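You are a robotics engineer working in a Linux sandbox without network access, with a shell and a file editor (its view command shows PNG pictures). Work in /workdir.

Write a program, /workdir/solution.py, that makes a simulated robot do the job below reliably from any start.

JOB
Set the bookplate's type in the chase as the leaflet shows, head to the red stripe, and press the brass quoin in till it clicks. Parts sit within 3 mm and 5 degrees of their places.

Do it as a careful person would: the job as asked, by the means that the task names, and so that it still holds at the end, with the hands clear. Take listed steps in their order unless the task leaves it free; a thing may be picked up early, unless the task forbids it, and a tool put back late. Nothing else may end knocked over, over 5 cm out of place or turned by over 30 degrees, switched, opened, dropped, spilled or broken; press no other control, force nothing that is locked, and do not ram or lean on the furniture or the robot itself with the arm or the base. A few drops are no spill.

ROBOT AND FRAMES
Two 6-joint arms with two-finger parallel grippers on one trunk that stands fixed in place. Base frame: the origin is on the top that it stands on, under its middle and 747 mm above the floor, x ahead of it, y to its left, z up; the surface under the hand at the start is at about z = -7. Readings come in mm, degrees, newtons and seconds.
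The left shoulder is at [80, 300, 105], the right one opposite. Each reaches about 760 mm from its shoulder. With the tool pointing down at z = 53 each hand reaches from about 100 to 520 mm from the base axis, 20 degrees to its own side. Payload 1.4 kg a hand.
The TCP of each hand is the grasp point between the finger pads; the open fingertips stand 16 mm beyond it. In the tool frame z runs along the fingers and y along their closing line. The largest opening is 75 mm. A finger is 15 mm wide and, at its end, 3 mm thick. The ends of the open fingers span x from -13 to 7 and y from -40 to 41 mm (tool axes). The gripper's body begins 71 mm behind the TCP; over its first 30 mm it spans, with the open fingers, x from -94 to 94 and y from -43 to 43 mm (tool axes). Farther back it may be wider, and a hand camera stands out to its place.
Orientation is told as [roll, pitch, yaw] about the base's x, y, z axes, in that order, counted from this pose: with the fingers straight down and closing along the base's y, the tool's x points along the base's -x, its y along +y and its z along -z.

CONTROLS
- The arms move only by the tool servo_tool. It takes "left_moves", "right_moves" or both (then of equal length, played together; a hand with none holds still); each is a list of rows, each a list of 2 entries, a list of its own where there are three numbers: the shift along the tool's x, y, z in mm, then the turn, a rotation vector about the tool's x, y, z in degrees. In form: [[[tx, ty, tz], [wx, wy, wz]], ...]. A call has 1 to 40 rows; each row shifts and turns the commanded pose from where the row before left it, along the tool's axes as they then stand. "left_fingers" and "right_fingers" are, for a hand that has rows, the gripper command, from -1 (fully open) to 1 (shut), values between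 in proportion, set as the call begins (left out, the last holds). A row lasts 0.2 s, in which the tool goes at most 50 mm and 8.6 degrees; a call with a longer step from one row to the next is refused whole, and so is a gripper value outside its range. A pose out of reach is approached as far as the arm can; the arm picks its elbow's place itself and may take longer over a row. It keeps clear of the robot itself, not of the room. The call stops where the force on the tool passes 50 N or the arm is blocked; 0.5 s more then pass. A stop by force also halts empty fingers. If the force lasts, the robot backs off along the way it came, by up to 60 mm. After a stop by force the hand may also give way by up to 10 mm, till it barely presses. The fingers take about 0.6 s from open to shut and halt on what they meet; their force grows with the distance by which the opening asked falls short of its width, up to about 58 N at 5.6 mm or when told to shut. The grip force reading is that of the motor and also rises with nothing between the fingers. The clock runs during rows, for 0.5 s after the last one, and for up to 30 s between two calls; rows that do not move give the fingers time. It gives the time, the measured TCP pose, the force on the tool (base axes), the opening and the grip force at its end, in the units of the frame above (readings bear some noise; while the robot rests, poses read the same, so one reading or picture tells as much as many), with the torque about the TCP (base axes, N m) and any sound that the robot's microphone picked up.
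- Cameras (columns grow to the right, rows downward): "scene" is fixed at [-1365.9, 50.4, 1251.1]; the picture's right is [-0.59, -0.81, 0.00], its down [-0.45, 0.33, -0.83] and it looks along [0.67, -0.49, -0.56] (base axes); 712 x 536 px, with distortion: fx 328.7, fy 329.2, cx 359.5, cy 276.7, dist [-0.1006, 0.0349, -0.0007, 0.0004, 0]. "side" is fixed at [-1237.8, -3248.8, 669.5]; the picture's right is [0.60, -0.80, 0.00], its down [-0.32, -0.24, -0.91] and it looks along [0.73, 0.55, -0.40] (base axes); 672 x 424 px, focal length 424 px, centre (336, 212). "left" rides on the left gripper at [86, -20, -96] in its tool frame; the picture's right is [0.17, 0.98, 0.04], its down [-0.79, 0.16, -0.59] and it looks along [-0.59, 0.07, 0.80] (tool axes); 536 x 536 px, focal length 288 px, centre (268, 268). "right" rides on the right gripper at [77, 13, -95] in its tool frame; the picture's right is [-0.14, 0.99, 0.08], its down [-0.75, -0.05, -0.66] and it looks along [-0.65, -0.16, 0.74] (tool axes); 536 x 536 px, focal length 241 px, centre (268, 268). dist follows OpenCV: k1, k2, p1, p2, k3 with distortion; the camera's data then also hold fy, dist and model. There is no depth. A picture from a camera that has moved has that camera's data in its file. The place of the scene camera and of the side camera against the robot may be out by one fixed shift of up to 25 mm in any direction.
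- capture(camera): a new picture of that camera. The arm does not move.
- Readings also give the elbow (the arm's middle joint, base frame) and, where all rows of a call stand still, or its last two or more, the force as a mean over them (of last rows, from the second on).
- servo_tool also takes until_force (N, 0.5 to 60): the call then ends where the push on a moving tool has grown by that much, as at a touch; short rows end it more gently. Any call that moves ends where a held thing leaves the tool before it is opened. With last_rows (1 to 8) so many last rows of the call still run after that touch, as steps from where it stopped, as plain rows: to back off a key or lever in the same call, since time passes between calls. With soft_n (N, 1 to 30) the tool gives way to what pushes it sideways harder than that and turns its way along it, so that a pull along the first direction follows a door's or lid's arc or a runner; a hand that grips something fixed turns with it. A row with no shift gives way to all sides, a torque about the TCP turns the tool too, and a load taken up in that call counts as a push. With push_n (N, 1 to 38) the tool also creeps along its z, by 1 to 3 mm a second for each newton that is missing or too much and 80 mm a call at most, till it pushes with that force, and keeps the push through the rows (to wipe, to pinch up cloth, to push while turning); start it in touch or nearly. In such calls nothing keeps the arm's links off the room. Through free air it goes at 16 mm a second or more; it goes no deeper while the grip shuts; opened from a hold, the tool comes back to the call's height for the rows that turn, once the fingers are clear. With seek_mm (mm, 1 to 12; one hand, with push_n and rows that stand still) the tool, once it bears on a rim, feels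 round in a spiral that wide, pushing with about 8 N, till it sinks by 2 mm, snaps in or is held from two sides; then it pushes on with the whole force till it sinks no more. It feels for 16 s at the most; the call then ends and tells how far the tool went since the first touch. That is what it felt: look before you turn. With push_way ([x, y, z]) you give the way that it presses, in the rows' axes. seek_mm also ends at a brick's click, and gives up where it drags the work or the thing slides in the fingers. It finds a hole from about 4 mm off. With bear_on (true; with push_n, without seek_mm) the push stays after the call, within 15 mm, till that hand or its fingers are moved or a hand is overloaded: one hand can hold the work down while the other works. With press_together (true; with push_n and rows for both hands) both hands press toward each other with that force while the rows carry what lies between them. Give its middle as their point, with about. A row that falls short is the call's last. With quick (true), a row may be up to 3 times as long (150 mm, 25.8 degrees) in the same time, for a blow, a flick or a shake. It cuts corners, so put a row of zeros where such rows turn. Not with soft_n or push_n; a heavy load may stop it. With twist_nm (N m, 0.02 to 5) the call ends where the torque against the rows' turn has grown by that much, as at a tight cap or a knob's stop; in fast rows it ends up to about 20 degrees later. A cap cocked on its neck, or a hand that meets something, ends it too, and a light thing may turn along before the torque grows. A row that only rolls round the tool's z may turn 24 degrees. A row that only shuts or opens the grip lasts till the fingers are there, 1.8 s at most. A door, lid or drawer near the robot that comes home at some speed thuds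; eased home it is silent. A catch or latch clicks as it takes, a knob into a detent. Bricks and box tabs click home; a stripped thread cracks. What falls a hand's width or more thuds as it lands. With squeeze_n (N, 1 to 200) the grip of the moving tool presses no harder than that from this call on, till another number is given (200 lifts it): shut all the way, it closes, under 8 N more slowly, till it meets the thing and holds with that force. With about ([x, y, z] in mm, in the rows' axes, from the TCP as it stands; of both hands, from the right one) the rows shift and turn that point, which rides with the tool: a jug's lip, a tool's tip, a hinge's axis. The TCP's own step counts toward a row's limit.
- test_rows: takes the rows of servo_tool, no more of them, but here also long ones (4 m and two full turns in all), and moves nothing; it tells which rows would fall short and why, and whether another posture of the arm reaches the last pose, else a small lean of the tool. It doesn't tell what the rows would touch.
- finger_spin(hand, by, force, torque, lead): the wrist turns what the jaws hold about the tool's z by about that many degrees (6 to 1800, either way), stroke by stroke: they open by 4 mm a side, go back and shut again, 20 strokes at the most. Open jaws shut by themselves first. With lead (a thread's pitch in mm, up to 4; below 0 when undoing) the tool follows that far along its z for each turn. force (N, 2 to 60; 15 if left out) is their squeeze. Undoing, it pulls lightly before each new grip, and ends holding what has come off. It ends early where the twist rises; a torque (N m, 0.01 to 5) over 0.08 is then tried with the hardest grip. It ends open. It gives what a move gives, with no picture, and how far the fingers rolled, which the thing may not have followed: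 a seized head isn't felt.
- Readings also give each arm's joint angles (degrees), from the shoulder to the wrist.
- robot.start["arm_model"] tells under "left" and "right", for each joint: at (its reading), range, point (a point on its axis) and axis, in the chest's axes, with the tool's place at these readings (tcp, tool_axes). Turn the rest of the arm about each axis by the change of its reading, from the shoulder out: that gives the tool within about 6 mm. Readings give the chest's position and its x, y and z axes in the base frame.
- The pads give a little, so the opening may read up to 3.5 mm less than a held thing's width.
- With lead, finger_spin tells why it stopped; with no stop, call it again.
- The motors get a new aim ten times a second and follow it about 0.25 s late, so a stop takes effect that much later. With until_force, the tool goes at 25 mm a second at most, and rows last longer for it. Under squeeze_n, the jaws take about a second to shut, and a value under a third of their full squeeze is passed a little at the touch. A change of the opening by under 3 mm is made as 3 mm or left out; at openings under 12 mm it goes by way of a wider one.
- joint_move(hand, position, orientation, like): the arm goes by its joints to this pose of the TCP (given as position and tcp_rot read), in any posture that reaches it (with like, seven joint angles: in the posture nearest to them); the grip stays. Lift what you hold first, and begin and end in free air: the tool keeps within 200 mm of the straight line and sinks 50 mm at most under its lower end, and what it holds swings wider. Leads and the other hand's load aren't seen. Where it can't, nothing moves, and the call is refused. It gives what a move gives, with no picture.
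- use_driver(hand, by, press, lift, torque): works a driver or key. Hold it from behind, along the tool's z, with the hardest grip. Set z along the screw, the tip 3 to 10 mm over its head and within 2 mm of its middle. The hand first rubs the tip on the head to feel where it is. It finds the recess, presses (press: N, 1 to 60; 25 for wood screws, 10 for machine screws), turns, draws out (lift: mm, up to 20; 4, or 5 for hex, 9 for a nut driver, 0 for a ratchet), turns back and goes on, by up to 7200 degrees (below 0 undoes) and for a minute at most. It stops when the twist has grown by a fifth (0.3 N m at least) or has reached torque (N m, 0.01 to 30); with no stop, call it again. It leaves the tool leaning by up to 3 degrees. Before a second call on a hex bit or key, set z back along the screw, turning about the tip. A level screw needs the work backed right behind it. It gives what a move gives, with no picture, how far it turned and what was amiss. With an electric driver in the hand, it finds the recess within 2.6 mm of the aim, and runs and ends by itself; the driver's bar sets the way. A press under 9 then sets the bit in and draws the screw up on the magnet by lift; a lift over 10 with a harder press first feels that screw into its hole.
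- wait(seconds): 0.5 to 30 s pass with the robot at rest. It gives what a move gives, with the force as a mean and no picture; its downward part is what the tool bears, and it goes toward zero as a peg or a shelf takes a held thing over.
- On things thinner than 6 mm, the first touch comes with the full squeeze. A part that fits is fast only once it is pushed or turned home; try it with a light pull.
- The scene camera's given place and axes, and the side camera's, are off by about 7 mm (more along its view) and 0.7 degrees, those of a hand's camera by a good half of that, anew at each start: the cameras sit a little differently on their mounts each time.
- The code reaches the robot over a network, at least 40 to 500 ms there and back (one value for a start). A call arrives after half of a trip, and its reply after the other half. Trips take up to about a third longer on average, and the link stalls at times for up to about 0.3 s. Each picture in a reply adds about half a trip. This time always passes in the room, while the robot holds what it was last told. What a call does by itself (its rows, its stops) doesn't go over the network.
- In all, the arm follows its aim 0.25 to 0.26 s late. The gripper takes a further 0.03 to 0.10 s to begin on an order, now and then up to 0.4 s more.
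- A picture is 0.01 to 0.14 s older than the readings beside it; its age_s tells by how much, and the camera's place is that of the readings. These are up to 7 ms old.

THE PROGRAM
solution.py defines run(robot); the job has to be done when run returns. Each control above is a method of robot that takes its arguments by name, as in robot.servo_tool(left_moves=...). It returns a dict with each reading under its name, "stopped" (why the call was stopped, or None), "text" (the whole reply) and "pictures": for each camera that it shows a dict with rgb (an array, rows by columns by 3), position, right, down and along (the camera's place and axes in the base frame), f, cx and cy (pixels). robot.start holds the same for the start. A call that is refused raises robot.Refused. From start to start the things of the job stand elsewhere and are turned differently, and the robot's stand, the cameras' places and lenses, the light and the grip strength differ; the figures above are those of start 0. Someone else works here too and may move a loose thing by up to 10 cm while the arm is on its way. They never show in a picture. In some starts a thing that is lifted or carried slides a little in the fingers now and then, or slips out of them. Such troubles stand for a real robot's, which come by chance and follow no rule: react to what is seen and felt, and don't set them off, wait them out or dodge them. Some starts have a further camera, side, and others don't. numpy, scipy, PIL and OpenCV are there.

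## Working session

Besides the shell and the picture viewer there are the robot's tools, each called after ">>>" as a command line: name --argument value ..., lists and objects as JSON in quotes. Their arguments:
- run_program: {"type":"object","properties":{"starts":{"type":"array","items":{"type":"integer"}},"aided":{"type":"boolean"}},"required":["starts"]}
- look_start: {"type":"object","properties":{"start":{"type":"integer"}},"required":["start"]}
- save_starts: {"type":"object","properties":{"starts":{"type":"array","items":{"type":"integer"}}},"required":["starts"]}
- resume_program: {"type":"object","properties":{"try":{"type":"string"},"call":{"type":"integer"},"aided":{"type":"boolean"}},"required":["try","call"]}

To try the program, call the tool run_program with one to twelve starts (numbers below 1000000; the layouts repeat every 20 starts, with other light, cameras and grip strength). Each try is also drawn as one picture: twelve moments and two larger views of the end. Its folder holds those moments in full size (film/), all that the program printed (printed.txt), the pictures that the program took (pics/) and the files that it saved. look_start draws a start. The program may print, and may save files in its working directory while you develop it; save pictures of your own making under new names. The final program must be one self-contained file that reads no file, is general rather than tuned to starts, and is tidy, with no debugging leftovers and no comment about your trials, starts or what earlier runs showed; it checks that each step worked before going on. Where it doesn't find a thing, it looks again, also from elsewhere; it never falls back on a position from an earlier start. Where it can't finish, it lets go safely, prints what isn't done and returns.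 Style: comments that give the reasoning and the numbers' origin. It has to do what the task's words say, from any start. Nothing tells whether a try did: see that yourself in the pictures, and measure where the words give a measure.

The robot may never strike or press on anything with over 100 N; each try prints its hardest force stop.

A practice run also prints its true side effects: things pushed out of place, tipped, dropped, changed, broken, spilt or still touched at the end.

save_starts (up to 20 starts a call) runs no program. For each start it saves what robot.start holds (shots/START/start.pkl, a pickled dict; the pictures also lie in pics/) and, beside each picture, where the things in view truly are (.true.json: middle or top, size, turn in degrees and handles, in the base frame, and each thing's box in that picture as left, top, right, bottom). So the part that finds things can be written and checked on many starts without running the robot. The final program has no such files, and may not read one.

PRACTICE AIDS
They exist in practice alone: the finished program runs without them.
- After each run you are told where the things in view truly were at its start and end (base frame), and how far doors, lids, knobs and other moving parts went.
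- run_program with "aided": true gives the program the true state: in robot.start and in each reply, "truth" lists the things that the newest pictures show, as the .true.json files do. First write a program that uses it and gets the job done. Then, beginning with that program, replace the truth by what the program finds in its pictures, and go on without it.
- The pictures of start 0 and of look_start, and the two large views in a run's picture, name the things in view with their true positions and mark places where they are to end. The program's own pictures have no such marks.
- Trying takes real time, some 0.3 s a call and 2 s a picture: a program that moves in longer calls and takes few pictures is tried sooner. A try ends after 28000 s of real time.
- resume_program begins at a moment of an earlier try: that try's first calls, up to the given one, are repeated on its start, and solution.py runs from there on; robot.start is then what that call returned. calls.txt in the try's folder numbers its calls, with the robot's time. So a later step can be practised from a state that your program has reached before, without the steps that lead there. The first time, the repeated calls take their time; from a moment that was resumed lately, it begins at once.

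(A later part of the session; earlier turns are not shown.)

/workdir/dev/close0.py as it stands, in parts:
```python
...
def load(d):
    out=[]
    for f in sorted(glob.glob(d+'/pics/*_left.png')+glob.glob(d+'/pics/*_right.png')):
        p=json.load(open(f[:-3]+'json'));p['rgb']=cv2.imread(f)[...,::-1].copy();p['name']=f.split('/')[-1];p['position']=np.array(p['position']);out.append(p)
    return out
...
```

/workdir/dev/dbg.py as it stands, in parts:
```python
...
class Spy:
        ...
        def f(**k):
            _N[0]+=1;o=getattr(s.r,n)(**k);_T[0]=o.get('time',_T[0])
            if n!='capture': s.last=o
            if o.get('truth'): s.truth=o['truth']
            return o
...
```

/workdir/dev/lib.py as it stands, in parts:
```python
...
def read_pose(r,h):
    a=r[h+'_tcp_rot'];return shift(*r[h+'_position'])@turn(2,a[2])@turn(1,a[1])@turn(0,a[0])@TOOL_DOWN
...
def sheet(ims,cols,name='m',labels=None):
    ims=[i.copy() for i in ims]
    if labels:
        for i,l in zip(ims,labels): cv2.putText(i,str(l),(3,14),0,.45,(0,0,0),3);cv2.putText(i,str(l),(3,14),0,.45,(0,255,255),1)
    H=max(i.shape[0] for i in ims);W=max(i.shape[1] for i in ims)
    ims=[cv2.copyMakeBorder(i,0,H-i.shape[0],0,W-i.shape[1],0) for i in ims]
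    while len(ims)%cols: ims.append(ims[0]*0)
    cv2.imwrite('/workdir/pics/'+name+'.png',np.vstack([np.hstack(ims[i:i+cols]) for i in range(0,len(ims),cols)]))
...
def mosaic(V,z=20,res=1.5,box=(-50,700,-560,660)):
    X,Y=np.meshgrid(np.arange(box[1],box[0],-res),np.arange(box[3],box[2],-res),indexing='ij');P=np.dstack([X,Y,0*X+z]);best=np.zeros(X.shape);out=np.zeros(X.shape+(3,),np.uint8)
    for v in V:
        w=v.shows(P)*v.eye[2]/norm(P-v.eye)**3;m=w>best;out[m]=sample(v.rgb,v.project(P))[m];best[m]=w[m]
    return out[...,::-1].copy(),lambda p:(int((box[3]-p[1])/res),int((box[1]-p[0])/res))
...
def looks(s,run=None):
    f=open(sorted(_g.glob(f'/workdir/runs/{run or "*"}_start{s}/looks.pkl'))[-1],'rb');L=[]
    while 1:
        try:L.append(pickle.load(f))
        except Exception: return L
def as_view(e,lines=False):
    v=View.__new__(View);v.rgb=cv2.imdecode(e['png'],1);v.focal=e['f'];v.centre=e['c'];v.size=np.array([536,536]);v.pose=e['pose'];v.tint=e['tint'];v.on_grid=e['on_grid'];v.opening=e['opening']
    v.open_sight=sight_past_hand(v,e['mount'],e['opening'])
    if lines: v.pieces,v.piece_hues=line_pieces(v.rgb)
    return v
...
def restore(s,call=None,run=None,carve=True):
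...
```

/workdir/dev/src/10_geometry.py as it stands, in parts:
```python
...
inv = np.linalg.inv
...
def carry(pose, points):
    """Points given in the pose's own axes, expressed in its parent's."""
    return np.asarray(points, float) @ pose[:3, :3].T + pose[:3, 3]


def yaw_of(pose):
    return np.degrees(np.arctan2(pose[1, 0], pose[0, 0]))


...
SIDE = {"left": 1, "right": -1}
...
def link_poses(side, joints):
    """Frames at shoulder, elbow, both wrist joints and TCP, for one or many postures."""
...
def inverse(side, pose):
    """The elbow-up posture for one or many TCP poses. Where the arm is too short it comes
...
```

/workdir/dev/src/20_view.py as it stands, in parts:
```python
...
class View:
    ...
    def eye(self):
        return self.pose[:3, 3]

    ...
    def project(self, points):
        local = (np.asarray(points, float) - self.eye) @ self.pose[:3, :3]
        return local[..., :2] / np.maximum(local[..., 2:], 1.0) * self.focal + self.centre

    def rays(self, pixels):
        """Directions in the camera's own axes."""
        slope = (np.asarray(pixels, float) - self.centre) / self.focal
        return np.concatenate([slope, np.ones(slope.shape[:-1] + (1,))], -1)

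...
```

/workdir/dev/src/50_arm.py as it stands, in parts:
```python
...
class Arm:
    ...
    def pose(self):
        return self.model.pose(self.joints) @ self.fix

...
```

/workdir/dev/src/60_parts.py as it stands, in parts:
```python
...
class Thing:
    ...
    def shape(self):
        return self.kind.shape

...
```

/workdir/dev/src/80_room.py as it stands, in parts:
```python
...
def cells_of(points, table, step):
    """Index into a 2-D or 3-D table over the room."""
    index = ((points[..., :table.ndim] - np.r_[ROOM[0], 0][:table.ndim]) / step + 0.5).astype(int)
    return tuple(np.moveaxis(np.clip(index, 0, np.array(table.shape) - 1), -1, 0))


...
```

View /workdir/pics/m.png

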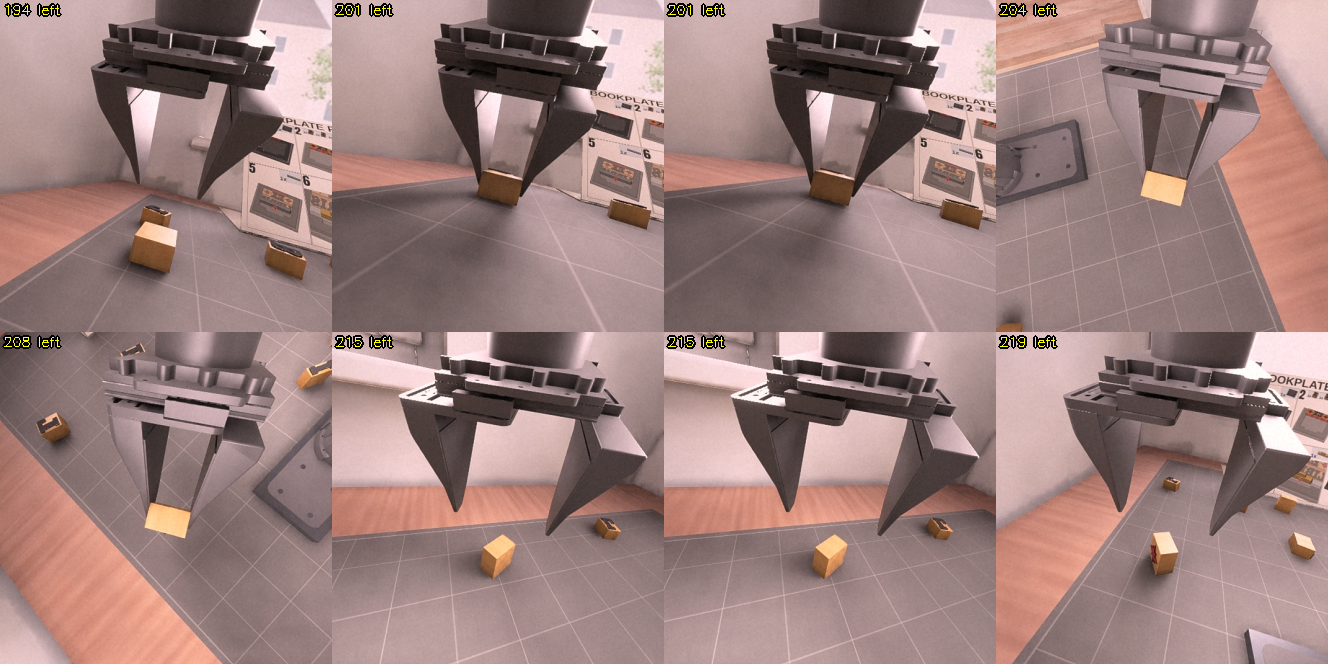

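View /workdir/runs/024_start121/film.png

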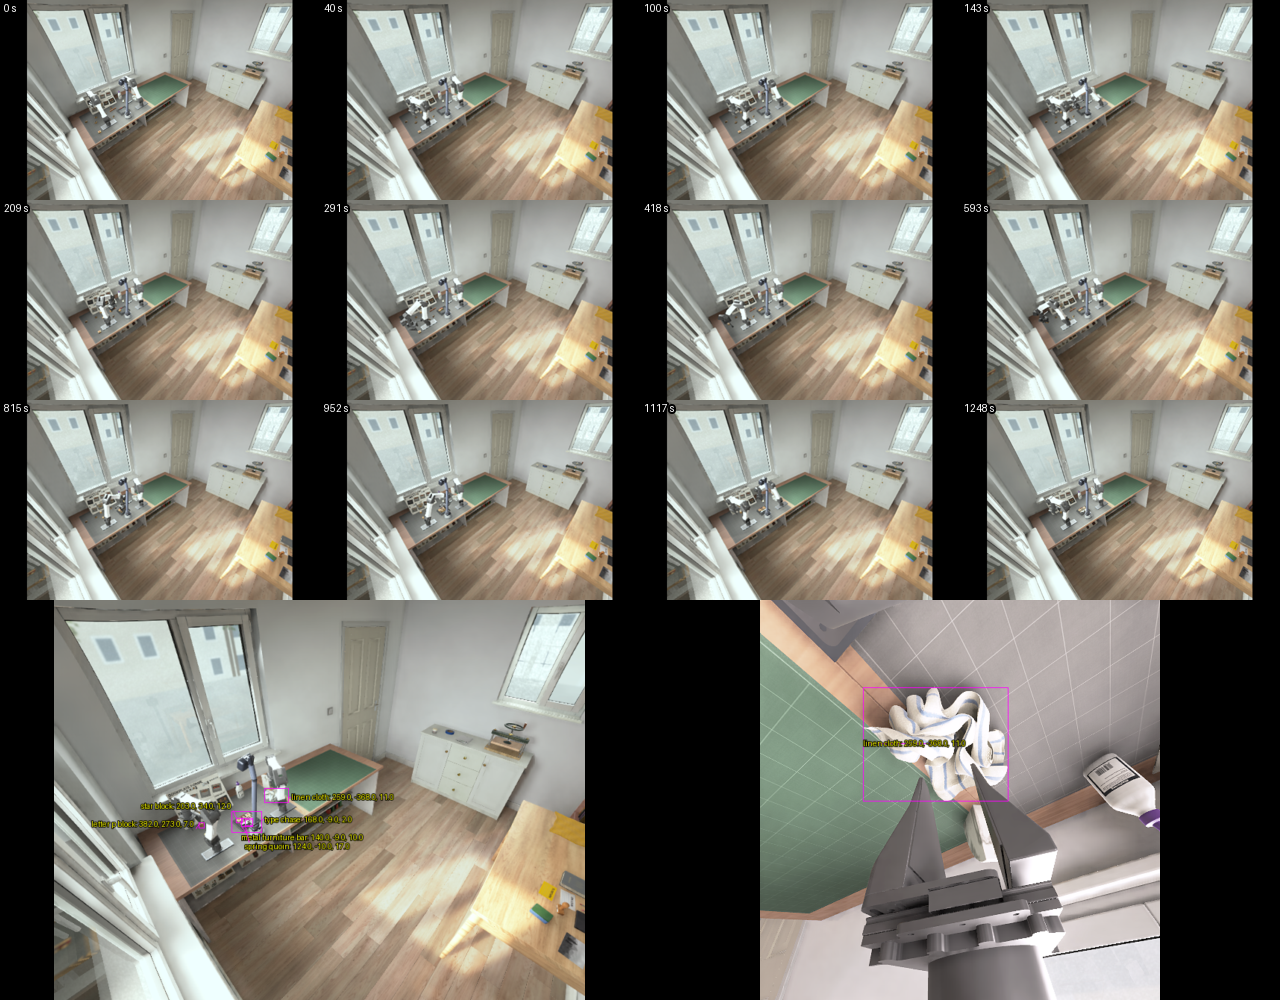

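```bash
cd /workdir/dev; cat src/80_room.py; cat t16.py
```

```text
# ======================================================================================
# Where there is room. The leaflet is found by its outline. Bottles, bookends, cloth and
# walls are all paler than the mat: they are where most views see something pale.
# ======================================================================================

ROOM = np.array([[-200.0, -720.0], [860.0, 800.0]])
FOOT_PLATE = centred(86, 216, 22)  # under each arm


def cells_of(points, table, step):
    """Index into a 2-D or 3-D table over the room."""
    index = ((points[..., :table.ndim] - np.r_[ROOM[0], 0][:table.ndim]) / step + 0.5).astype(int)
    return tuple(np.moveaxis(np.clip(index, 0, np.array(table.shape) - 1), -1, 0))


def is_grey(hues):
    """Neither as orange as the bench nor as green as the other mat."""
    return (hues.sum(-1) < 0.3) & (hues @ [-1, 1] < 0.25)


def bare_mat(view, grid):
    """The corners of those quarters of the mat's cells of which the view shows both ruled sides."""
    ruling = np.zeros(view.rgb.shape[:2], np.uint8)
    cv2.polylines(ruling, list(np.int32(view.pieces[is_grey(view.piece_hues - view.tint)].round())), False, 1, 3)
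    crossings, ways = np.array(list(itertools.product(itertools.product(range(-18, 19), repeat=2),
                                                      itertools.product((-0.5, 0.5), repeat=2)))).swapaxes(0, 1)

    def in_quarters(shares):
        return (crossings[:, None] + ways[:, None] * shares) * GRID_PITCH @ grid[:3, :2].T + grid[:3, 3]

    seen = True
    for side in np.eye(2):
        points = in_quarters(np.outer(np.linspace(0.2, 1, 5), side))
        seen &= (sample(ruling, view.project(points)) * view.shows(points)).sum(1) >= 4
    return in_quarters([[0, 0], [1, 0], [1, 1], [0, 1]])[seen]


def foreignness(view, quarters):
    """How likely each pixel shows something that stands on the bench: 0 for wood, the green mat, and the grey
    mat as far as it goes on from its ruled quarters without an edge; 1 for what is paler than that; else 0.6."""
    small = cv2.resize(cv2.medianBlur(view.rgb, 9), None, fx=0.25, fy=0.25, interpolation=cv2.INTER_AREA)
    level, grey, square = np.log(small.mean(2, dtype=np.float32) + 20), is_grey(hue(small) - view.tint), np.ones((3, 3))
    ruled = np.zeros_like(level)
    for quarter in view.project(quarters):
        cv2.fillConvexPoly(ruled, np.int32(quarter - 1.5), 1, shift=2)
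    smooth = grey & (view.open_sight[2::4, 2::4] > 0) & (cv2.morphologyEx(level, cv2.MORPH_GRADIENT, square) < 0.08)
    regions, count = ndimage.label(ndimage.binary_opening(smooth, square))
    mat = np.float32(np.r_[0, ndimage.mean(ruled, regions, 1 + np.arange(count)) > 0.1][regions])
    total, weight = (sum(cv2.GaussianBlur(image, (0, 0), width) / width**2 for width in (3, 10, 40))
                     for image in (mat * level, mat))
    foreign = np.clip(0.6 + 2 * (level - total / (weight + 1e-20)), 0.6, 1) * grey * (1 - cv2.dilate(mat, square))
    return cv2.resize(foreign, tuple(view.size))


class Leaflet:
    """A board of 430 by 308 mm that leans back by 30 degrees. Its foot is a long pale edge that faces the robot."""

    BOARD = np.array([[-215, 154, 272], [-215, 0, 4.7], [215, 0, 4.7], [215, 154, 272]])
    DEPTH = 200  # with its prop

    def __init__(self, views, grid):
        outline = Shape()
        for (a, b), outward in zip(itertools.pairwise(self.BOARD), ((-1, 0, 0), (0, -1, 0), (1, 0, 0))):
            outline.line(a, b, [(0, -0.87, 0.5)] * 2, outward, step=12)

        def best_of(guesses):
            fits = [(fit_edges(views, outline.scaled(size), pose, [20, 8, 0, 0, 0, 3, 0.04], reach=16), size)
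                    for pose, size in guesses]
            return max(fits, key=lambda pair: pair[0].score * (pair[0].count > 100))

        fit, size = best_of((pose, 0.9) for pose in self.pale_edges(views, grid))
        fit, size = best_of((fit.pose @ shift(x), size) for x in range(-50, 51, 20) for size in (0.92, 1.02))
        # It may have caught on the printed frame, 10 mm inside either side.
        fit, size = best_of((fit.pose @ shift(x), size * fit.size + more) for x in (-5, 0, 5) for more in (0, 0.025, 0.05))
        say('leaflet', fit.score, size * fit.size, fit.pose[:2, 3], yaw_of(fit.pose))  #D
        if fit.score < 0.4:
            raise Trouble("the leaflet was not found")
        self.frame = fit.pose @ np.diag([size * fit.size] * 3 + [1])

    def pale_edges(self, views, grid):
        """Poses along the four clearest edges of the board's length, with grey in front and pale behind."""
        points = level_grid(BENCH + [[250, 0], [100, 0]], 5.0, self.BOARD[1, 2])
        pale = np.float32(from_above(views, points, lambda view: foreignness(view, bare_mat(view, grid)) ** 2))
        wood = np.float32(from_above(views, points, warmth))
        yaws, matches = np.arange(-150, -29, 3), []
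        for yaw in yaws:
            behind, before = (cv2.line(np.zeros((91, 91), np.float32), *np.int32(45.5 + ends[:, 1::-1]), 1, 2)
                              for ends in carry(turn(2, yaw), [[[-42, y, 0], [42, y, 0]] for y in (2, -3)]))
            matches.append((cv2.filter2D(pale, -1, behind - before) - cv2.filter2D(wood, -1, before)) / behind.sum())
        match, yaw = np.max(matches, axis=0), yaws[np.argmax(matches, axis=0)]
        peaks = np.argwhere(match == ndimage.maximum_filter(match, 21))
        return [flat(*points[i, j, :2], 0, yaw[i, j]) for i, j in peaks[np.argsort(-match[tuple(peaks.T)])[:4]]]

    def height_at(self, spots, margin):
        x, y, _ = np.moveaxis(carry(inv(self.frame), spots), -1, 0)
        height = np.interp(y + margin, self.BOARD[2:, 1], [0, self.BOARD[3, 2]]) * self.frame[2, 2]
        return height * (abs(x) < self.BOARD[3, 0] + margin) * (y < self.DEPTH + margin)

    def hides(self, point):
        """True behind the board, where its own pictures seem to lie when they are taken for things on the bench."""
        x, y, _ = carry(inv(self.frame), point)
        return y > 0 and abs(x) < self.BOARD[3, 0] + y

    def mask(self, view):
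        """1 where the view shows the board."""
        edges = np.linspace(self.BOARD[:2], self.BOARD[:1:-1], 20)
        points = carry(self.frame, np.linspace(edges[:, 0], edges[:, 1], 20))
        ahead, mask = points[(points - view.eye) @ view.pose[:3, 2] > 10], np.zeros(view.rgb.shape[:2], np.float32)
        return cv2.fillConvexPoly(mask, cv2.convexHull(np.int32(view.project(ahead))), 1) if len(ahead) else mask


class Room:
    STEP = 10.0

    def __init__(self, views, grid):
        self.grid, self.leaflet, self.spots = grid, Leaflet(views, grid), level_grid(ROOM, self.STEP, 0.0)
        self.levels = np.arange(30, 300, 20)  # from just over the parts, of which some are pale too
        self.air = self.spots[:, :, None] + np.outer(self.levels, [0, 0, 1])
        self.votes, self.voices = np.zeros((2, *self.air.shape[:3]), np.float32)
        self.ruled, self.known = np.zeros((2, *self.spots.shape[:2]), bool)
        self.cameras, self.open_mat, self.doubt = [], None, None
        for view in views:
            self.take_in(view)

    def take_in(self, view):
        """Let a view vote on every cell of air that it shows, unless a like view has done so."""
        if not view.on_grid or any(max(np.divide(apart(view.pose, pose), (60, 20))) < 1 for pose in self.cameras):
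            return
        quarters = bare_mat(view, self.grid)
        if len(quarters) < 6:
            return
        self.cameras.append(view.pose)
        self.ruled[cells_of(quarters, self.ruled, self.STEP)] = True
        shown = view.shows(self.air)
        pixels = tuple(np.int32(view.project(self.air[shown]) + 0.5).T[::-1])
        # Against the leaflet nothing can be told.
        voice = (1 - self.leaflet.mask(view)[pixels]) * np.minimum(300 / norm(self.air[shown] - view.eye), 1) ** 2
        self.voices[shown] += voice
        self.votes[shown] += voice * foreignness(view, quarters)[pixels]

    def settle(self, stock):
        """Work out for each cell of air how likely it is taken up, with a soft rim of about 20 mm."""
        self.known |= stock.chase.covers(self.spots, 15)
        for thing in stock.lying:
            self.known |= thing.distance_to(self.spots) < 18
        for side in SIDE:
            self.known |= (abs(self.spots - foot_of(side))[..., :2] < FOOT_PLATE[1, :2] + 15).all(2)
        share = (self.votes + 0.13) / (self.voices + 0.25)  # what no view shows comes out slightly doubtful
        solid = np.clip((share - 0.45) / 0.3, 0, 1) * ~self.known[..., None]
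        solid = np.minimum.accumulate(solid, axis=2)  # nothing floats
        heights = np.arange(0, 400, self.STEP)
        solid = solid[..., abs(heights[:, None] - self.levels).argmin(1)] * (heights < 300)
        solid += 2 * (heights < self.leaflet.height_at(self.spots, 0)[..., None])
        self.open_mat = ndimage.binary_closing(self.ruled, np.ones((12, 12))) & (solid[..., 0] < 0.3)
        for lump in stock.lumps:  # often only one flank of it was seen
            solid[norm(self.spots - lump) < 35, :5] += 0.3
        self.doubt = ndimage.gaussian_filter(np.float32(solid), 1.2)


from lib import *
import lib
lib.say=print
ims=[];S=sys.argv[2:]
for s in S:
    t=time.time();J=restore(s,int(sys.argv[1]));R=J.room;R.settle(J.stock);print(s,round(time.time()-t,1),len(R.cameras));V=[as_view(e) for e in J.L[:18]];im,f=mosaic(V,0,3.2,(-150,850,-720,780))
    for lev,col in ((3,(0,255,255)),(8,(0,128,255)),(15,(0,0,255))):
        for i,j in np.argwhere(R.doubt[:,:,lev]>.2): cv2.circle(im,f(R.spots[i,j]),int(R.doubt[i,j,lev]>.5),col,-1)
    for p in R.spots[R.open_mat&~ndimage.binary_erosion(R.open_mat)]: cv2.circle(im,f(p),0,(0,255,0),-1)
    cv2.polylines(im,[np.array([f(p) for p in carry(R.leaflet.frame,Leaflet.BOARD)])],True,(255,0,0),1);ims.append(im)
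sheet(ims,3,labels=S)
```

```bash
cd /workdir/dev; cat > t30.py <<'E'
from lib import *
J=restore(121,262);L=J.L;q=np.array([95.7,9.26,120.33,67.98,-22.22,46.87]);a=J.arms[0]
F=link_poses('left',q);D=a.model.pose(q)@inv(F[-1]);print([f[:3,3] for f in F],a.model.pose(q)[:3,3],a.model.values[:6])
P=np.array([F[2][:3,3]+a.model.values[:3]]);print(P)
R=J.room;share=(R.votes+.13)/(R.voices+.25);i,j=cells_of(P[0],R.known,10)
print(R.spots[i,j-4:j+22:2,1]);print(share[i,j-4:j+22:2].T[::-1]);print(R.voices[i,j-4:j+22:2].T[::-1])
IM=[];N=[]
for e in L:
    v=as_view(e);p=v.project(P+[0,50,-30])[0]
    if (p>0).all() and (p<536).all() and e['side']=='left':
        im=v.rgb[...,::-1].copy()
        for dy,c in ((0,(0,0,255)),(50,(0,255,0)),(100,(255,0,0))):
            for x in range(-100,400,20): cv2.circle(im,tuple(np.int32(v.project([x,P[0,1]+dy,P[0,2]-30]))),2,c,-1)
        IM.append(im[::-1,::-1]);N.append(e['n'])
print(N);sheet(IM[:6],3,labels=N)
E
python3 t30.py
```

```text
[array([ 58.01, 319.9 , 105.  ]), array([ 53.79, 362.17, 365.56]), array([ 31.24, 588.09, 255.66]), array([ 33.46, 565.86, 185.11]), array([132.72, 503.93,  59.  ])] [133.47 504.22  69.06] [-1.12  1.43  6.47  0.46 -0.74  0.59]
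[[ 30.12 589.52 262.13]]
[550. 570. 590. 610. 630. 650. 670. 690. 710. 730. 750. 770. 790.]
[[0.52 0.52 0.52 0.52 0.52 0.52 0.52 0.52 0.52 0.52 0.52 0.52 0.52]
 [0.52 0.52 0.52 0.52 0.52 0.52 0.52 0.52 0.52 0.52 0.52 0.52 0.52]
 [0.52 0.52 0.52 0.52 0.52 0.52 0.52 0.52 0.52 0.52 0.52 0.52 0.52]
 [0.52 0.52 0.52 0.52 0.52 0.52 0.52 0.52 0.52 0.52 0.52 0.52 0.52]
 [0.52 0.52 0.52 0.52 0.52 0.52 0.52 0.52 0.52 0.52 0.52 0.52 0.52]
 [0.52 0.9  0.9  0.9  0.9  0.9  0.52 0.52 0.52 0.52 0.52 0.52 0.52]
 [0.52 0.9  0.9  0.9  0.9  0.9  0.9  0.52 0.52 0.52 0.52 0.52 0.52]
 [0.9  0.88 0.85 0.82 0.77 0.75 0.7  0.64 0.52 0.52 0.52 0.52 0.52]
 [0.96 0.95 0.9  0.9  0.9  0.9  0.9  0.9  0.89 0.52 0.52 0.52 0.52]
 [0.95 0.95 0.77 0.9  0.9  0.9  0.9  0.9  0.89 0.88 0.87 0.52 0.52]
 [0.52 0.96 0.74 0.96 0.9  0.9  0.9  0.9  0.89 0.88 0.87 0.86 0.85]
 [0.3  0.27 0.67 0.74 0.96 0.9  0.9  0.89 0.88 0.87 0.86 0.85 0.84]
 [0.02 0.18 0.02 0.28 0.73 0.9  0.9  0.89 0.88 0.87 0.86 0.85 0.84]
 [0.15 0.01 0.02 0.02 0.02 0.47 0.89 0.88 0.88 0.87 0.86 0.85 0.84]]
[[0.   0.   0.   0.   0.   0.   0.   0.   0.   0.   0.   0.   0.  ]
 [0.   0.   0.   0.   0.   0.   0.   0.   0.   0.   0.   0.   0.  ]
 [0.   0.   0.   0.   0.   0.   0.   0.   0.   0.   0.   0.   0.  ]
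 [0.   0.   0.   0.   0.   0.   0.   0.   0.   0.   0.   0.   0.  ]
 [0.   0.   0.   0.   0.   0.   0.   0.   0.   0.   0.   0.   0.  ]
 [0.   1.   1.   1.   1.   1.   0.   0.   0.   0.   0.   0.   0.  ]
 [0.   1.   1.   1.   1.   1.   1.   0.   0.   0.   0.   0.   0.  ]
 [1.84 2.   1.   1.   1.   1.   1.   0.97 0.   0.   0.   0.   0.  ]
 [2.84 2.   1.   1.   1.   1.   1.   0.95 0.84 0.   0.   0.   0.  ]
 [4.82 2.   3.   1.   1.   1.   1.   0.93 0.82 0.74 0.66 0.   0.  ]
 [5.81 3.   4.   3.   1.   1.   1.   0.9  0.8  0.72 0.65 0.58 0.53]
 [6.2  4.   4.   4.   3.   1.   0.98 0.87 0.78 0.7  0.63 0.57 0.52]
 [8.15 6.1  5.   4.   4.   1.   0.93 0.83 0.75 0.67 0.61 0.55 0.51]
 [9.11 9.06 7.34 5.   5.94 3.83 0.88 0.79 0.72 0.65 0.59 0.54 0.49]]
[34]
```

```bash
cd /workdir/dev; cat > t31.py <<'E'
from lib import *
IM=[];N=[]
for s in range(100,120):
    S=pickle.load(open(f'../shots/{s}/start.pkl','rb'));p=S['pictures']['scene'];R=np.array([p['right'],p['down'],p['along']]);K=np.array([[p['f'],0,p['cx']],[0,p.get('fy',p['f']),p['cy']],[0,0,1]])
    pr=lambda X:cv2.projectPoints((np.array(X,float).reshape(-1,3)-p['position'])@R.T,np.zeros(3),np.zeros(3),K,np.array(p.get('dist',[0]*5),float))[0][:,0]
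    c=pr([300,300,150])[0];r=int(abs(pr([300,300,950])[0]-c).max()*.8);z=260/(2*r)
    im=cv2.warpAffine(p['rgb'][...,::-1].copy(),np.array([[z,0,130-z*c[0]],[0,z,130-z*c[1]]]),(260,260),flags=cv2.INTER_CUBIC)
    for q in pr([[30,590,260]]): cv2.circle(im,tuple(np.int32((q-c)*z+130)),3,(0,0,255),-1)
    IM.append(im);N.append(s);print(s,np.round(p['position']))
sheet(IM,5,labels=N)
E
python3 t31.py
```

```text
100 [-1346.    38.  1291.]
101 [-78.  29. 603.]
102 [-74.   4. 602.]
103 [-1215.   515.  1332.]
104 [-1283.   512.  1508.]
105 [-1417.   487.  1055.]
106 [-1860.     8.  1477.]
107 [-1460. -3201.   524.]
108 [-1261. -3370.  1506.]
109 [-74.  17. 604.]
110 [-1359.    41.  1387.]
111 [-1363.   224.  1260.]
112 [-1618.  -247.  1498.]
113 [ -983. -2984.  1556.]
114 [-1240.   588.  1338.]
115 [-1264.     1.  1368.]
116 [-85.  28. 597.]
117 [-68.  -1. 609.]
118 [-1355.   271.  1366.]
119 [-1779. -2516.  1554.]
```

View /workdir/pics/m.png

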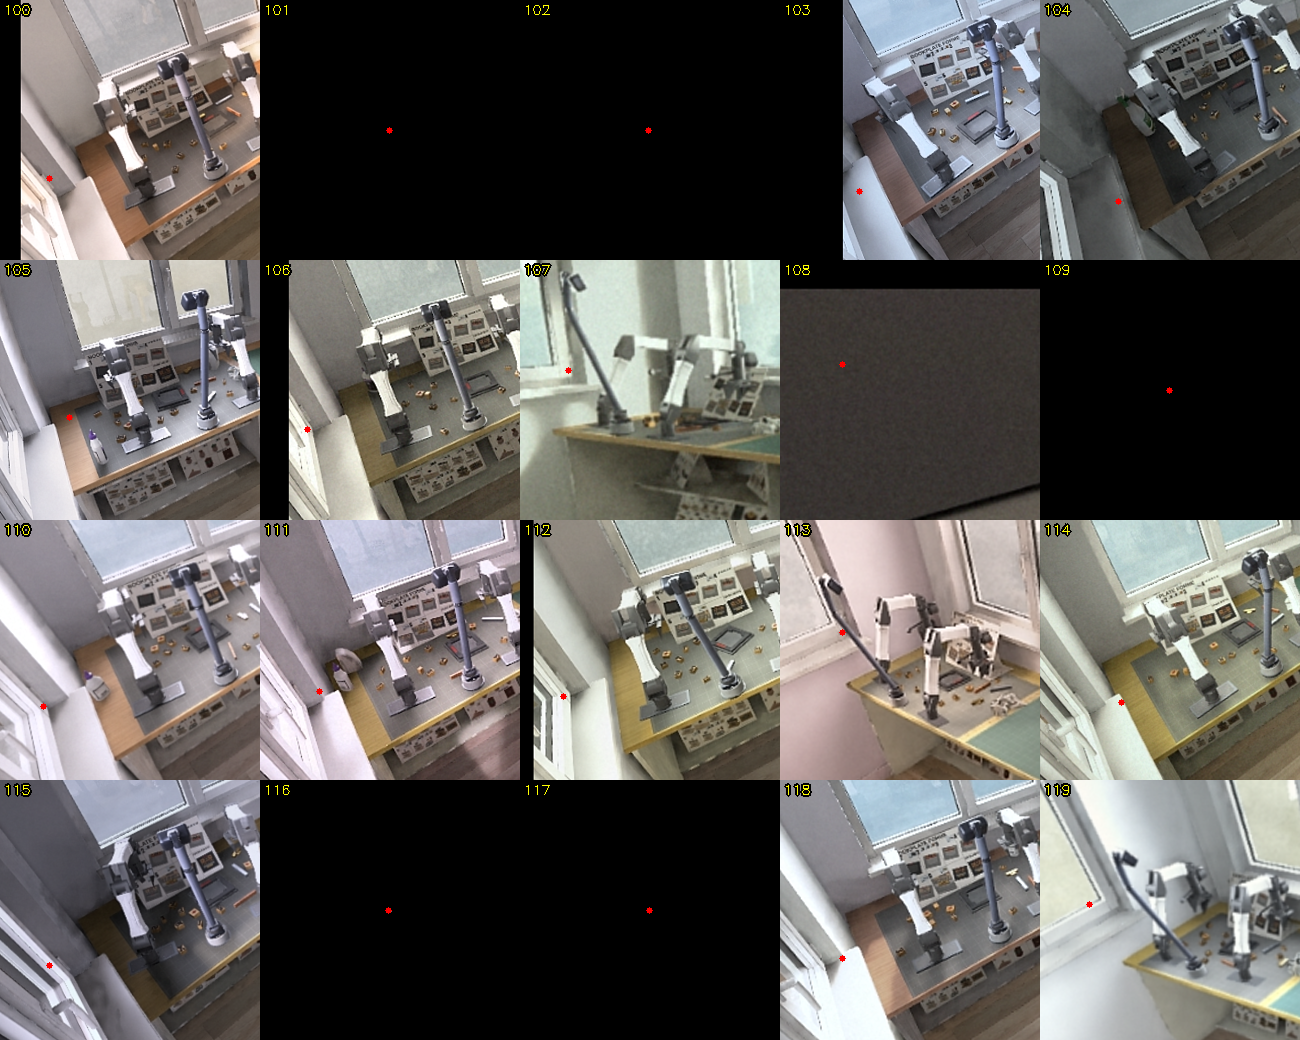

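```bash
cd /workdir/dev; ls ../runs/024_start121/film; cat > t31.py <<'E'
from lib import *
import glob
L=looks(121);IM=[]
for n in (204,215,34):
    e=min(L,key=lambda e:abs(e['n']-n)) if n!=34 else L[1];v=as_view(e);im=v.rgb[...,::-1].copy()[::-1,::-1].copy()
    for y in (590,640,690,740):
        for x in range(-100,400,50): cv2.circle(im,tuple(535-np.int32(v.project([x,y,0]))),2+2*(x==0),(0,0,255),-1)
    IM.append(im);print(v.eye)
F=sorted(glob.glob('../runs/024_start121/film/*.png'))
for f in (F[0],F[6],F[7]):
    im=cv2.imread(f);print(im.shape);h,w=im.shape[:2];IM.append(cv2.resize(im[int(h*.35):int(h*.75),int(w*.1):int(w*.4)],(536,536),interpolation=cv2.INTER_CUBIC))
sheet(IM,3)
E
python3 t31.py
```

```text
00_0s.png
01_40s.png
02_100s.png
03_143s.png
04_209s.png
05_291s.png
06_418s.png
07_593s.png
08_815s.png
09_952s.png
10_1117s.png
11_1248s.png
[162.66 498.21 211.76]
[ 80.71 378.82 173.64]
[284.42 230.33 364.67]
(400, 640, 3)
(400, 640, 3)
(400, 640, 3)
```

View /workdir/pics/m.png

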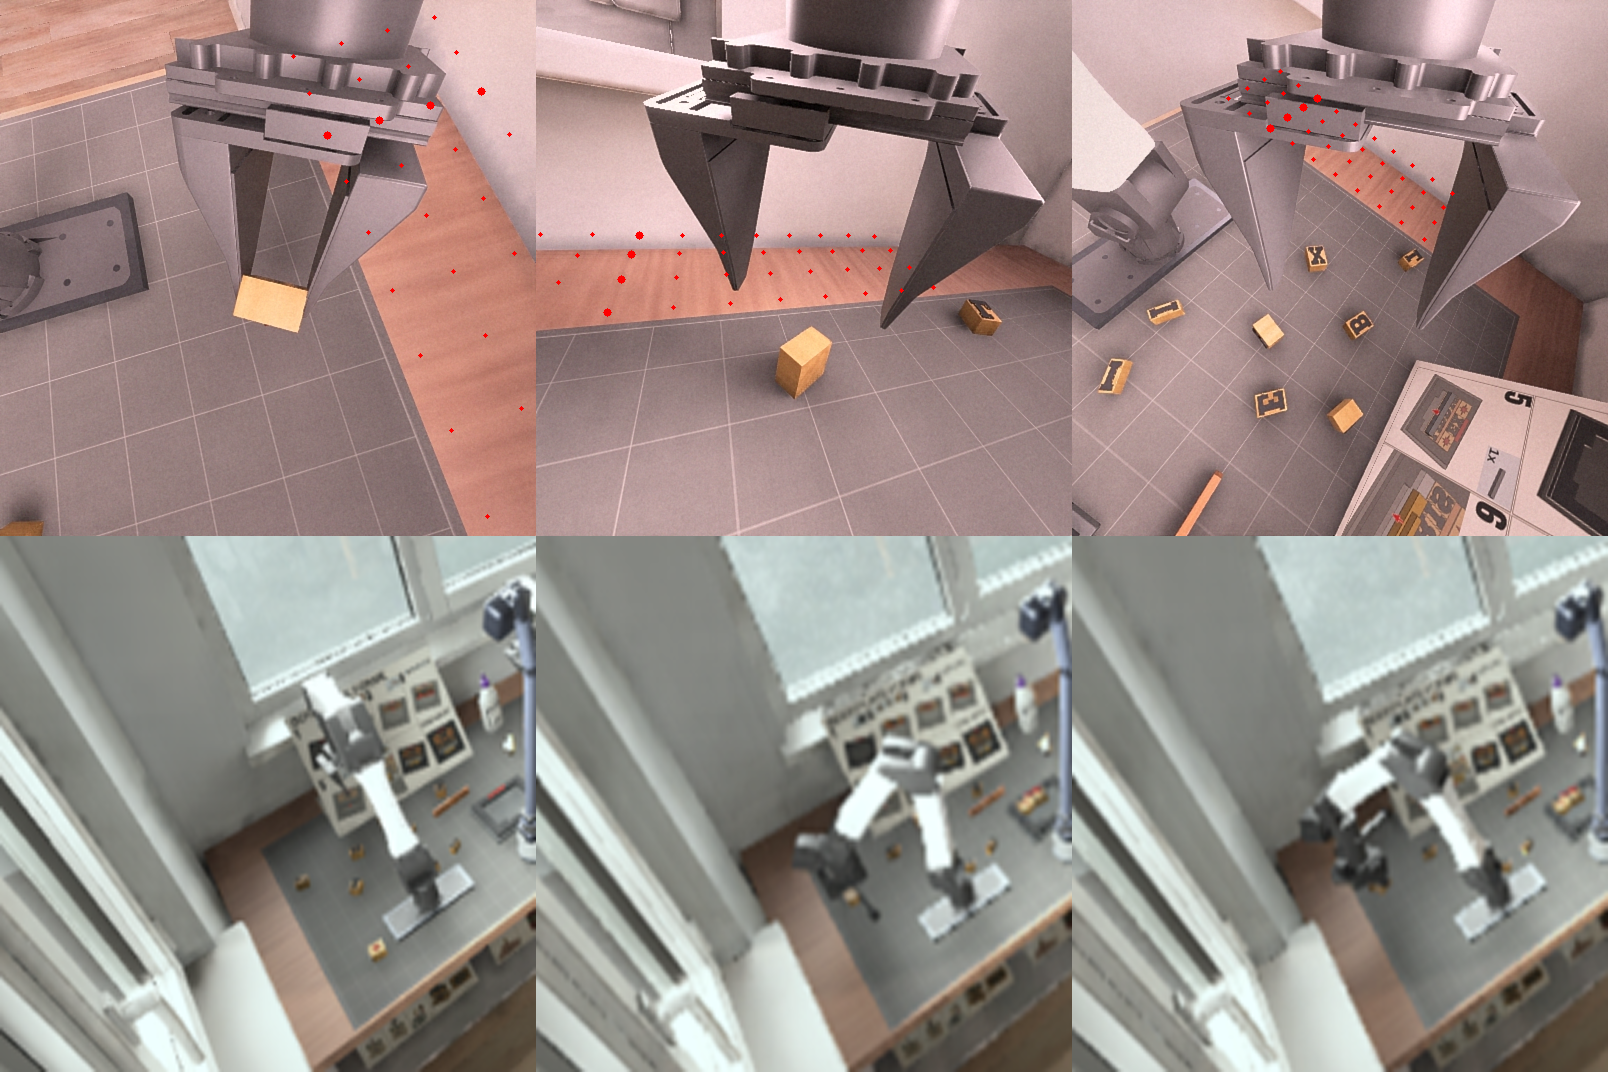

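```bash
cd /workdir/dev; cat > t31.py <<'E'
from lib import *
L=looks(121);V={e['n']:as_view(e) for e in L if e['n'] in (194,215,219,201) or e['n']<36}
v=V[215]
def ray(v,c,r): return v.pose[:3,:3]@v.rays([535-c,535-r])
for r in (250,87,55,30):
    d=ray(v,5,r);print(r,v.eye+d*(705-v.eye[1])/d[1],v.eye+d*(605-v.eye[1])/d[1])
print(L[0]['grid'])
IM=[cv2.resize(V[215].rgb[::-1,::-1,::-1][:150,:200],None,fx=3,fy=3),cv2.resize(V[194].rgb[::-1,::-1,::-1][190:390,170:400],None,fx=3,fy=3)]
im,f=mosaic([as_view(e) for e in L[:70] if e['on_grid']],0,2.5,(-150,850,-720,780))
for x in range(0,900,100):
    for y in range(-700,800,100): cv2.circle(im,f((x,y)),1+2*(x%500==0 and y%500==0),(0,0,255),-1)
sheet(IM+[im],3)
E
python3 t31.py
```

```text
250 [-86.15 705.    -2.36] [-35.  605.   51.6]
87 [-44.17 705.   151.75] [ -5.88 605.   158.47]
55 [-38.02 705.   174.31] [ -1.62 605.   174.11]
30 [-33.57 705.   190.66] [  1.47 605.   185.44]
[[  1.     0.     0.   -15.13]
 [ -0.     1.     0.    18.73]
 [  0.     0.     1.     0.6 ]
 [  0.     0.     0.     1.  ]]
```

View /workdir/pics/m.png

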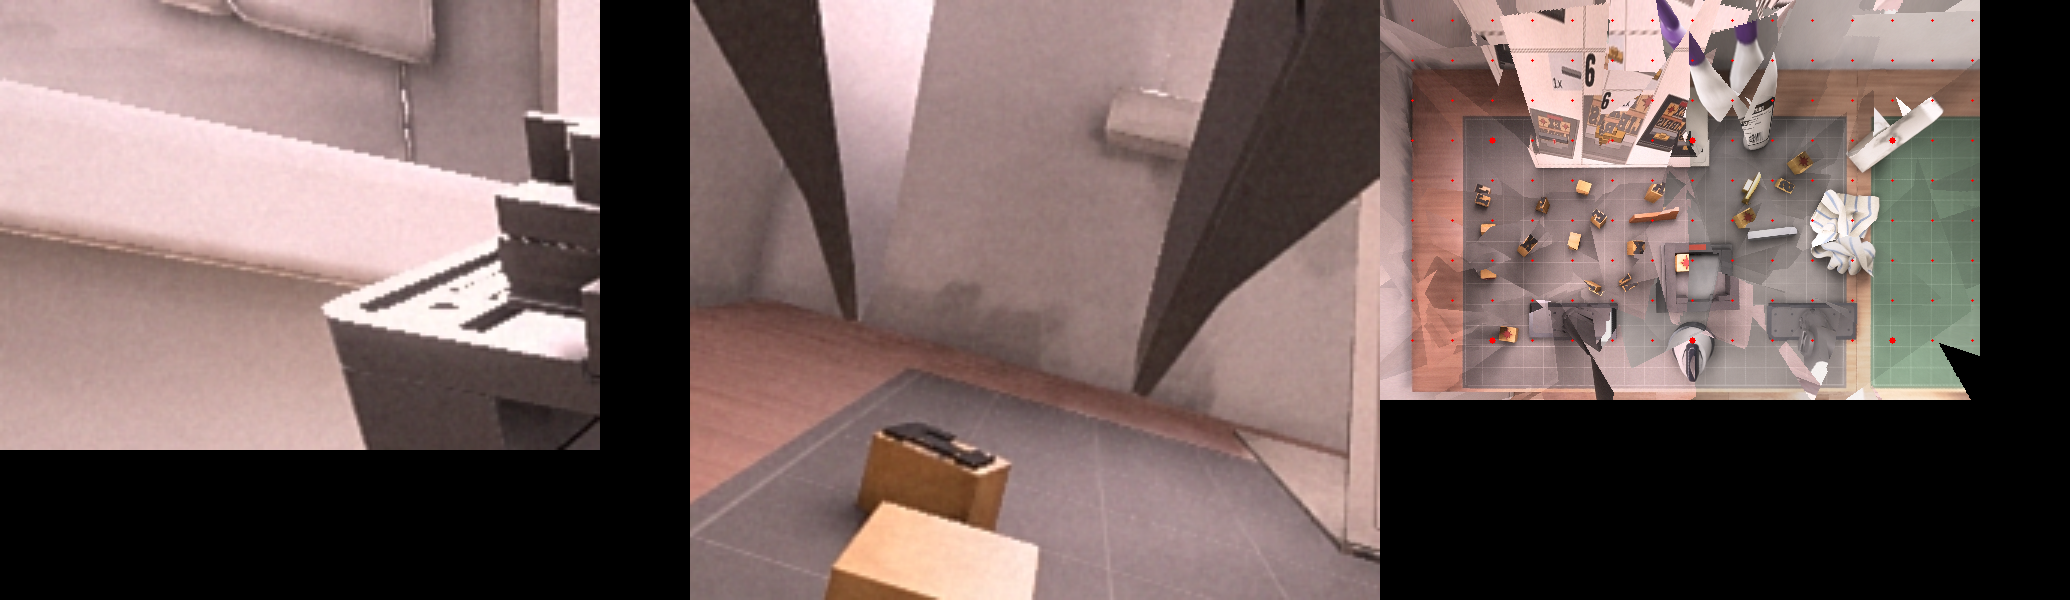

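```bash
cd /workdir/dev; cat > t31.py <<'E'
from lib import *
import glob
for d in sorted(glob.glob('/workdir/runs/024*')+glob.glob('/workdir/runs/022*')):
    run,s=d.split('/')[-1].split('_start')
    J=restore(s,34,run);R=J.room;P=R.spots[R.ruled];print(s,round(yaw_of(R.grid),1),len(P),np.percentile(P,[0,1,98,99,99.7,100],axis=0)[:,:2].T.ravel())
IM=[]
for s in (101,102,109,116):
    S=pickle.load(open(f'../shots/{s}/start.pkl','rb'));IM.append(S['pictures']['scene']['rgb'][...,::-1].copy())
    p=S['pictures']['scene'];R=np.array([p['right'],p['down'],p['along']]);K=np.array([[p['f'],0,p['cx']],[0,p.get('fy',p['f']),p['cy']],[0,0,1]])
    pr=lambda X:cv2.projectPoints((np.array(X,float).reshape(-1,3)-p['position'])@R.T,np.zeros(3),np.zeros(3),K,np.array(p.get('dist',[0]*5),float))[0][:,0]
    for side in SIDE:
        F=link_poses(side,inverse(side,read_pose(S,side)))
        for f in F[2:4]:
            for q in pr(carry(f,[[x,0,0] for x in (-80,-40,0,40,80)])): cv2.circle(IM[-1],tuple(np.int32(q)),2,(0,0,255),-1)
IM=IM[:2]
for s in (107,119):
    S=pickle.load(open(f'../shots/{s}/start.pkl','rb'));p=S['pictures']['scene'];R=np.array([p['right'],p['down'],p['along']]);K=np.array([[p['f'],0,p['cx']],[0,p.get('fy',p['f']),p['cy']],[0,0,1]])
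    F=link_poses('right',inverse('right',read_pose(S,'right')))
    c=pr(F[3][:3,3])[0];r=abs(pr(F[3][:3,3]+[0,0,300])[0]-c).max();z=200/r
    im=cv2.warpAffine(p['rgb'][...,::-1].copy(),np.array([[z,0,200-z*c[0]],[0,z,200-z*c[1]]]),(400,400),flags=cv2.INTER_CUBIC)
    for f in F[1:]:
        for q in pr(carry(f,[[x,0,0] for x in (0,80)])): cv2.circle(im,tuple(np.int32((q-c)*z+200)),2,(0,0,255),-1)
    IM.append(im)
sheet(IM,2)
E
python3 t31.py
```

```text
102 -13.7 627 [-200.   -200.    664.8   697.4   850.    850.   -720.   -624.8   494.8   517.4   541.22  560.  ]
108 1.4 652 [-200.   -40.   599.8  600.   610.   850.  -720.  -530.   380.   390.   390.   390. ]
109 -9.8 650 [ -50.    -30.    670.    695.1   750.53  780.   -720.   -405.1   540.2   575.1   600.53  610.  ]
110 7.4 623 [ -70.   -50.   570.   587.8  600.   610.  -540.  -517.8  410.   420.   440.   440. ]
111 7.6 562 [ -80.    -60.    617.8   640.    786.34  810.   -720.   -710.    450.    473.9   783.17  790.  ]
113 9.2 667 [ -40.   -20.   670.   690.   700.   710.  -720.  -720.   390.   403.4  430.   430. ]
114 -4.3 635 [ -60.    -40.    600.    623.2   640.    640.   -450.   -426.6   480.    500.    500.98  510.  ]
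117 -0.1 619 [ -60.    -30.    600.    600.    784.38  810.   -470.   -470.    440.    440.    440.    440.  ]
118 3.4 626 [ -70.    -60.    600.    620.    682.5   700.   -470.   -460.    460.    470.    633.75  660.  ]
119 -3.4 629 [ -80.   -60.   560.   580.   600.   610.  -620.  -537.2  380.   390.   400.   400. ]
102 -13.7 624 [ -80.    -50.    660.    687.7   710.    720.   -530.   -470.    490.    500.    521.31  540.  ]
113 9.2 657 [ -40.    -20.    670.    700.    830.64  850.   -720.   -720.    400.    424.4   590.64  620.  ]
114 -4.4 637 [ -60.    -40.    600.    622.8   640.    640.   -450.   -426.4   480.    496.4   500.92  510.  ]
120 10.9 654 [ -80.    -50.    630.    660.    680.41  700.   -720.   -570.    380.    394.7   410.41  420.  ]
121 -0.1 612 [-120.    -90.    530.    530.    665.01  690.   -540.   -360.    550.    550.    550.    550.  ]
122 -13.7 625 [ -90.    -60.    645.2   677.6   701.28  720.   -500.   -470.    480.    490.    511.28  520.  ]
123 -8.3 601 [-200.  -50.  610.  630.  696.  720. -720. -550.  360.  370.  382.  390.]
124 -14.6 585 [-100.    -80.    650.    671.6   850.    850.   -570.   -540.    443.2   500.    674.96  700.  ]
125 1.2 586 [ -40.    -30.    573.    590.    602.45  610.   -390.   -380.    530.    530.    530.    530.  ]
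126 7.6 655 [ -50.    -14.6   640.    660.    770.76  800.   -720.   -564.6   370.    384.6   400.    410.  ]
127 8.5 656 [ -60.  -40.  619.  630.  660.  660. -590. -570.  360.  370.  390.  400.]
128 1.4 577 [ -40.   -40.   554.8  580.   600.   610.  -530.  -530.   384.8  390.   390.   390. ]
```

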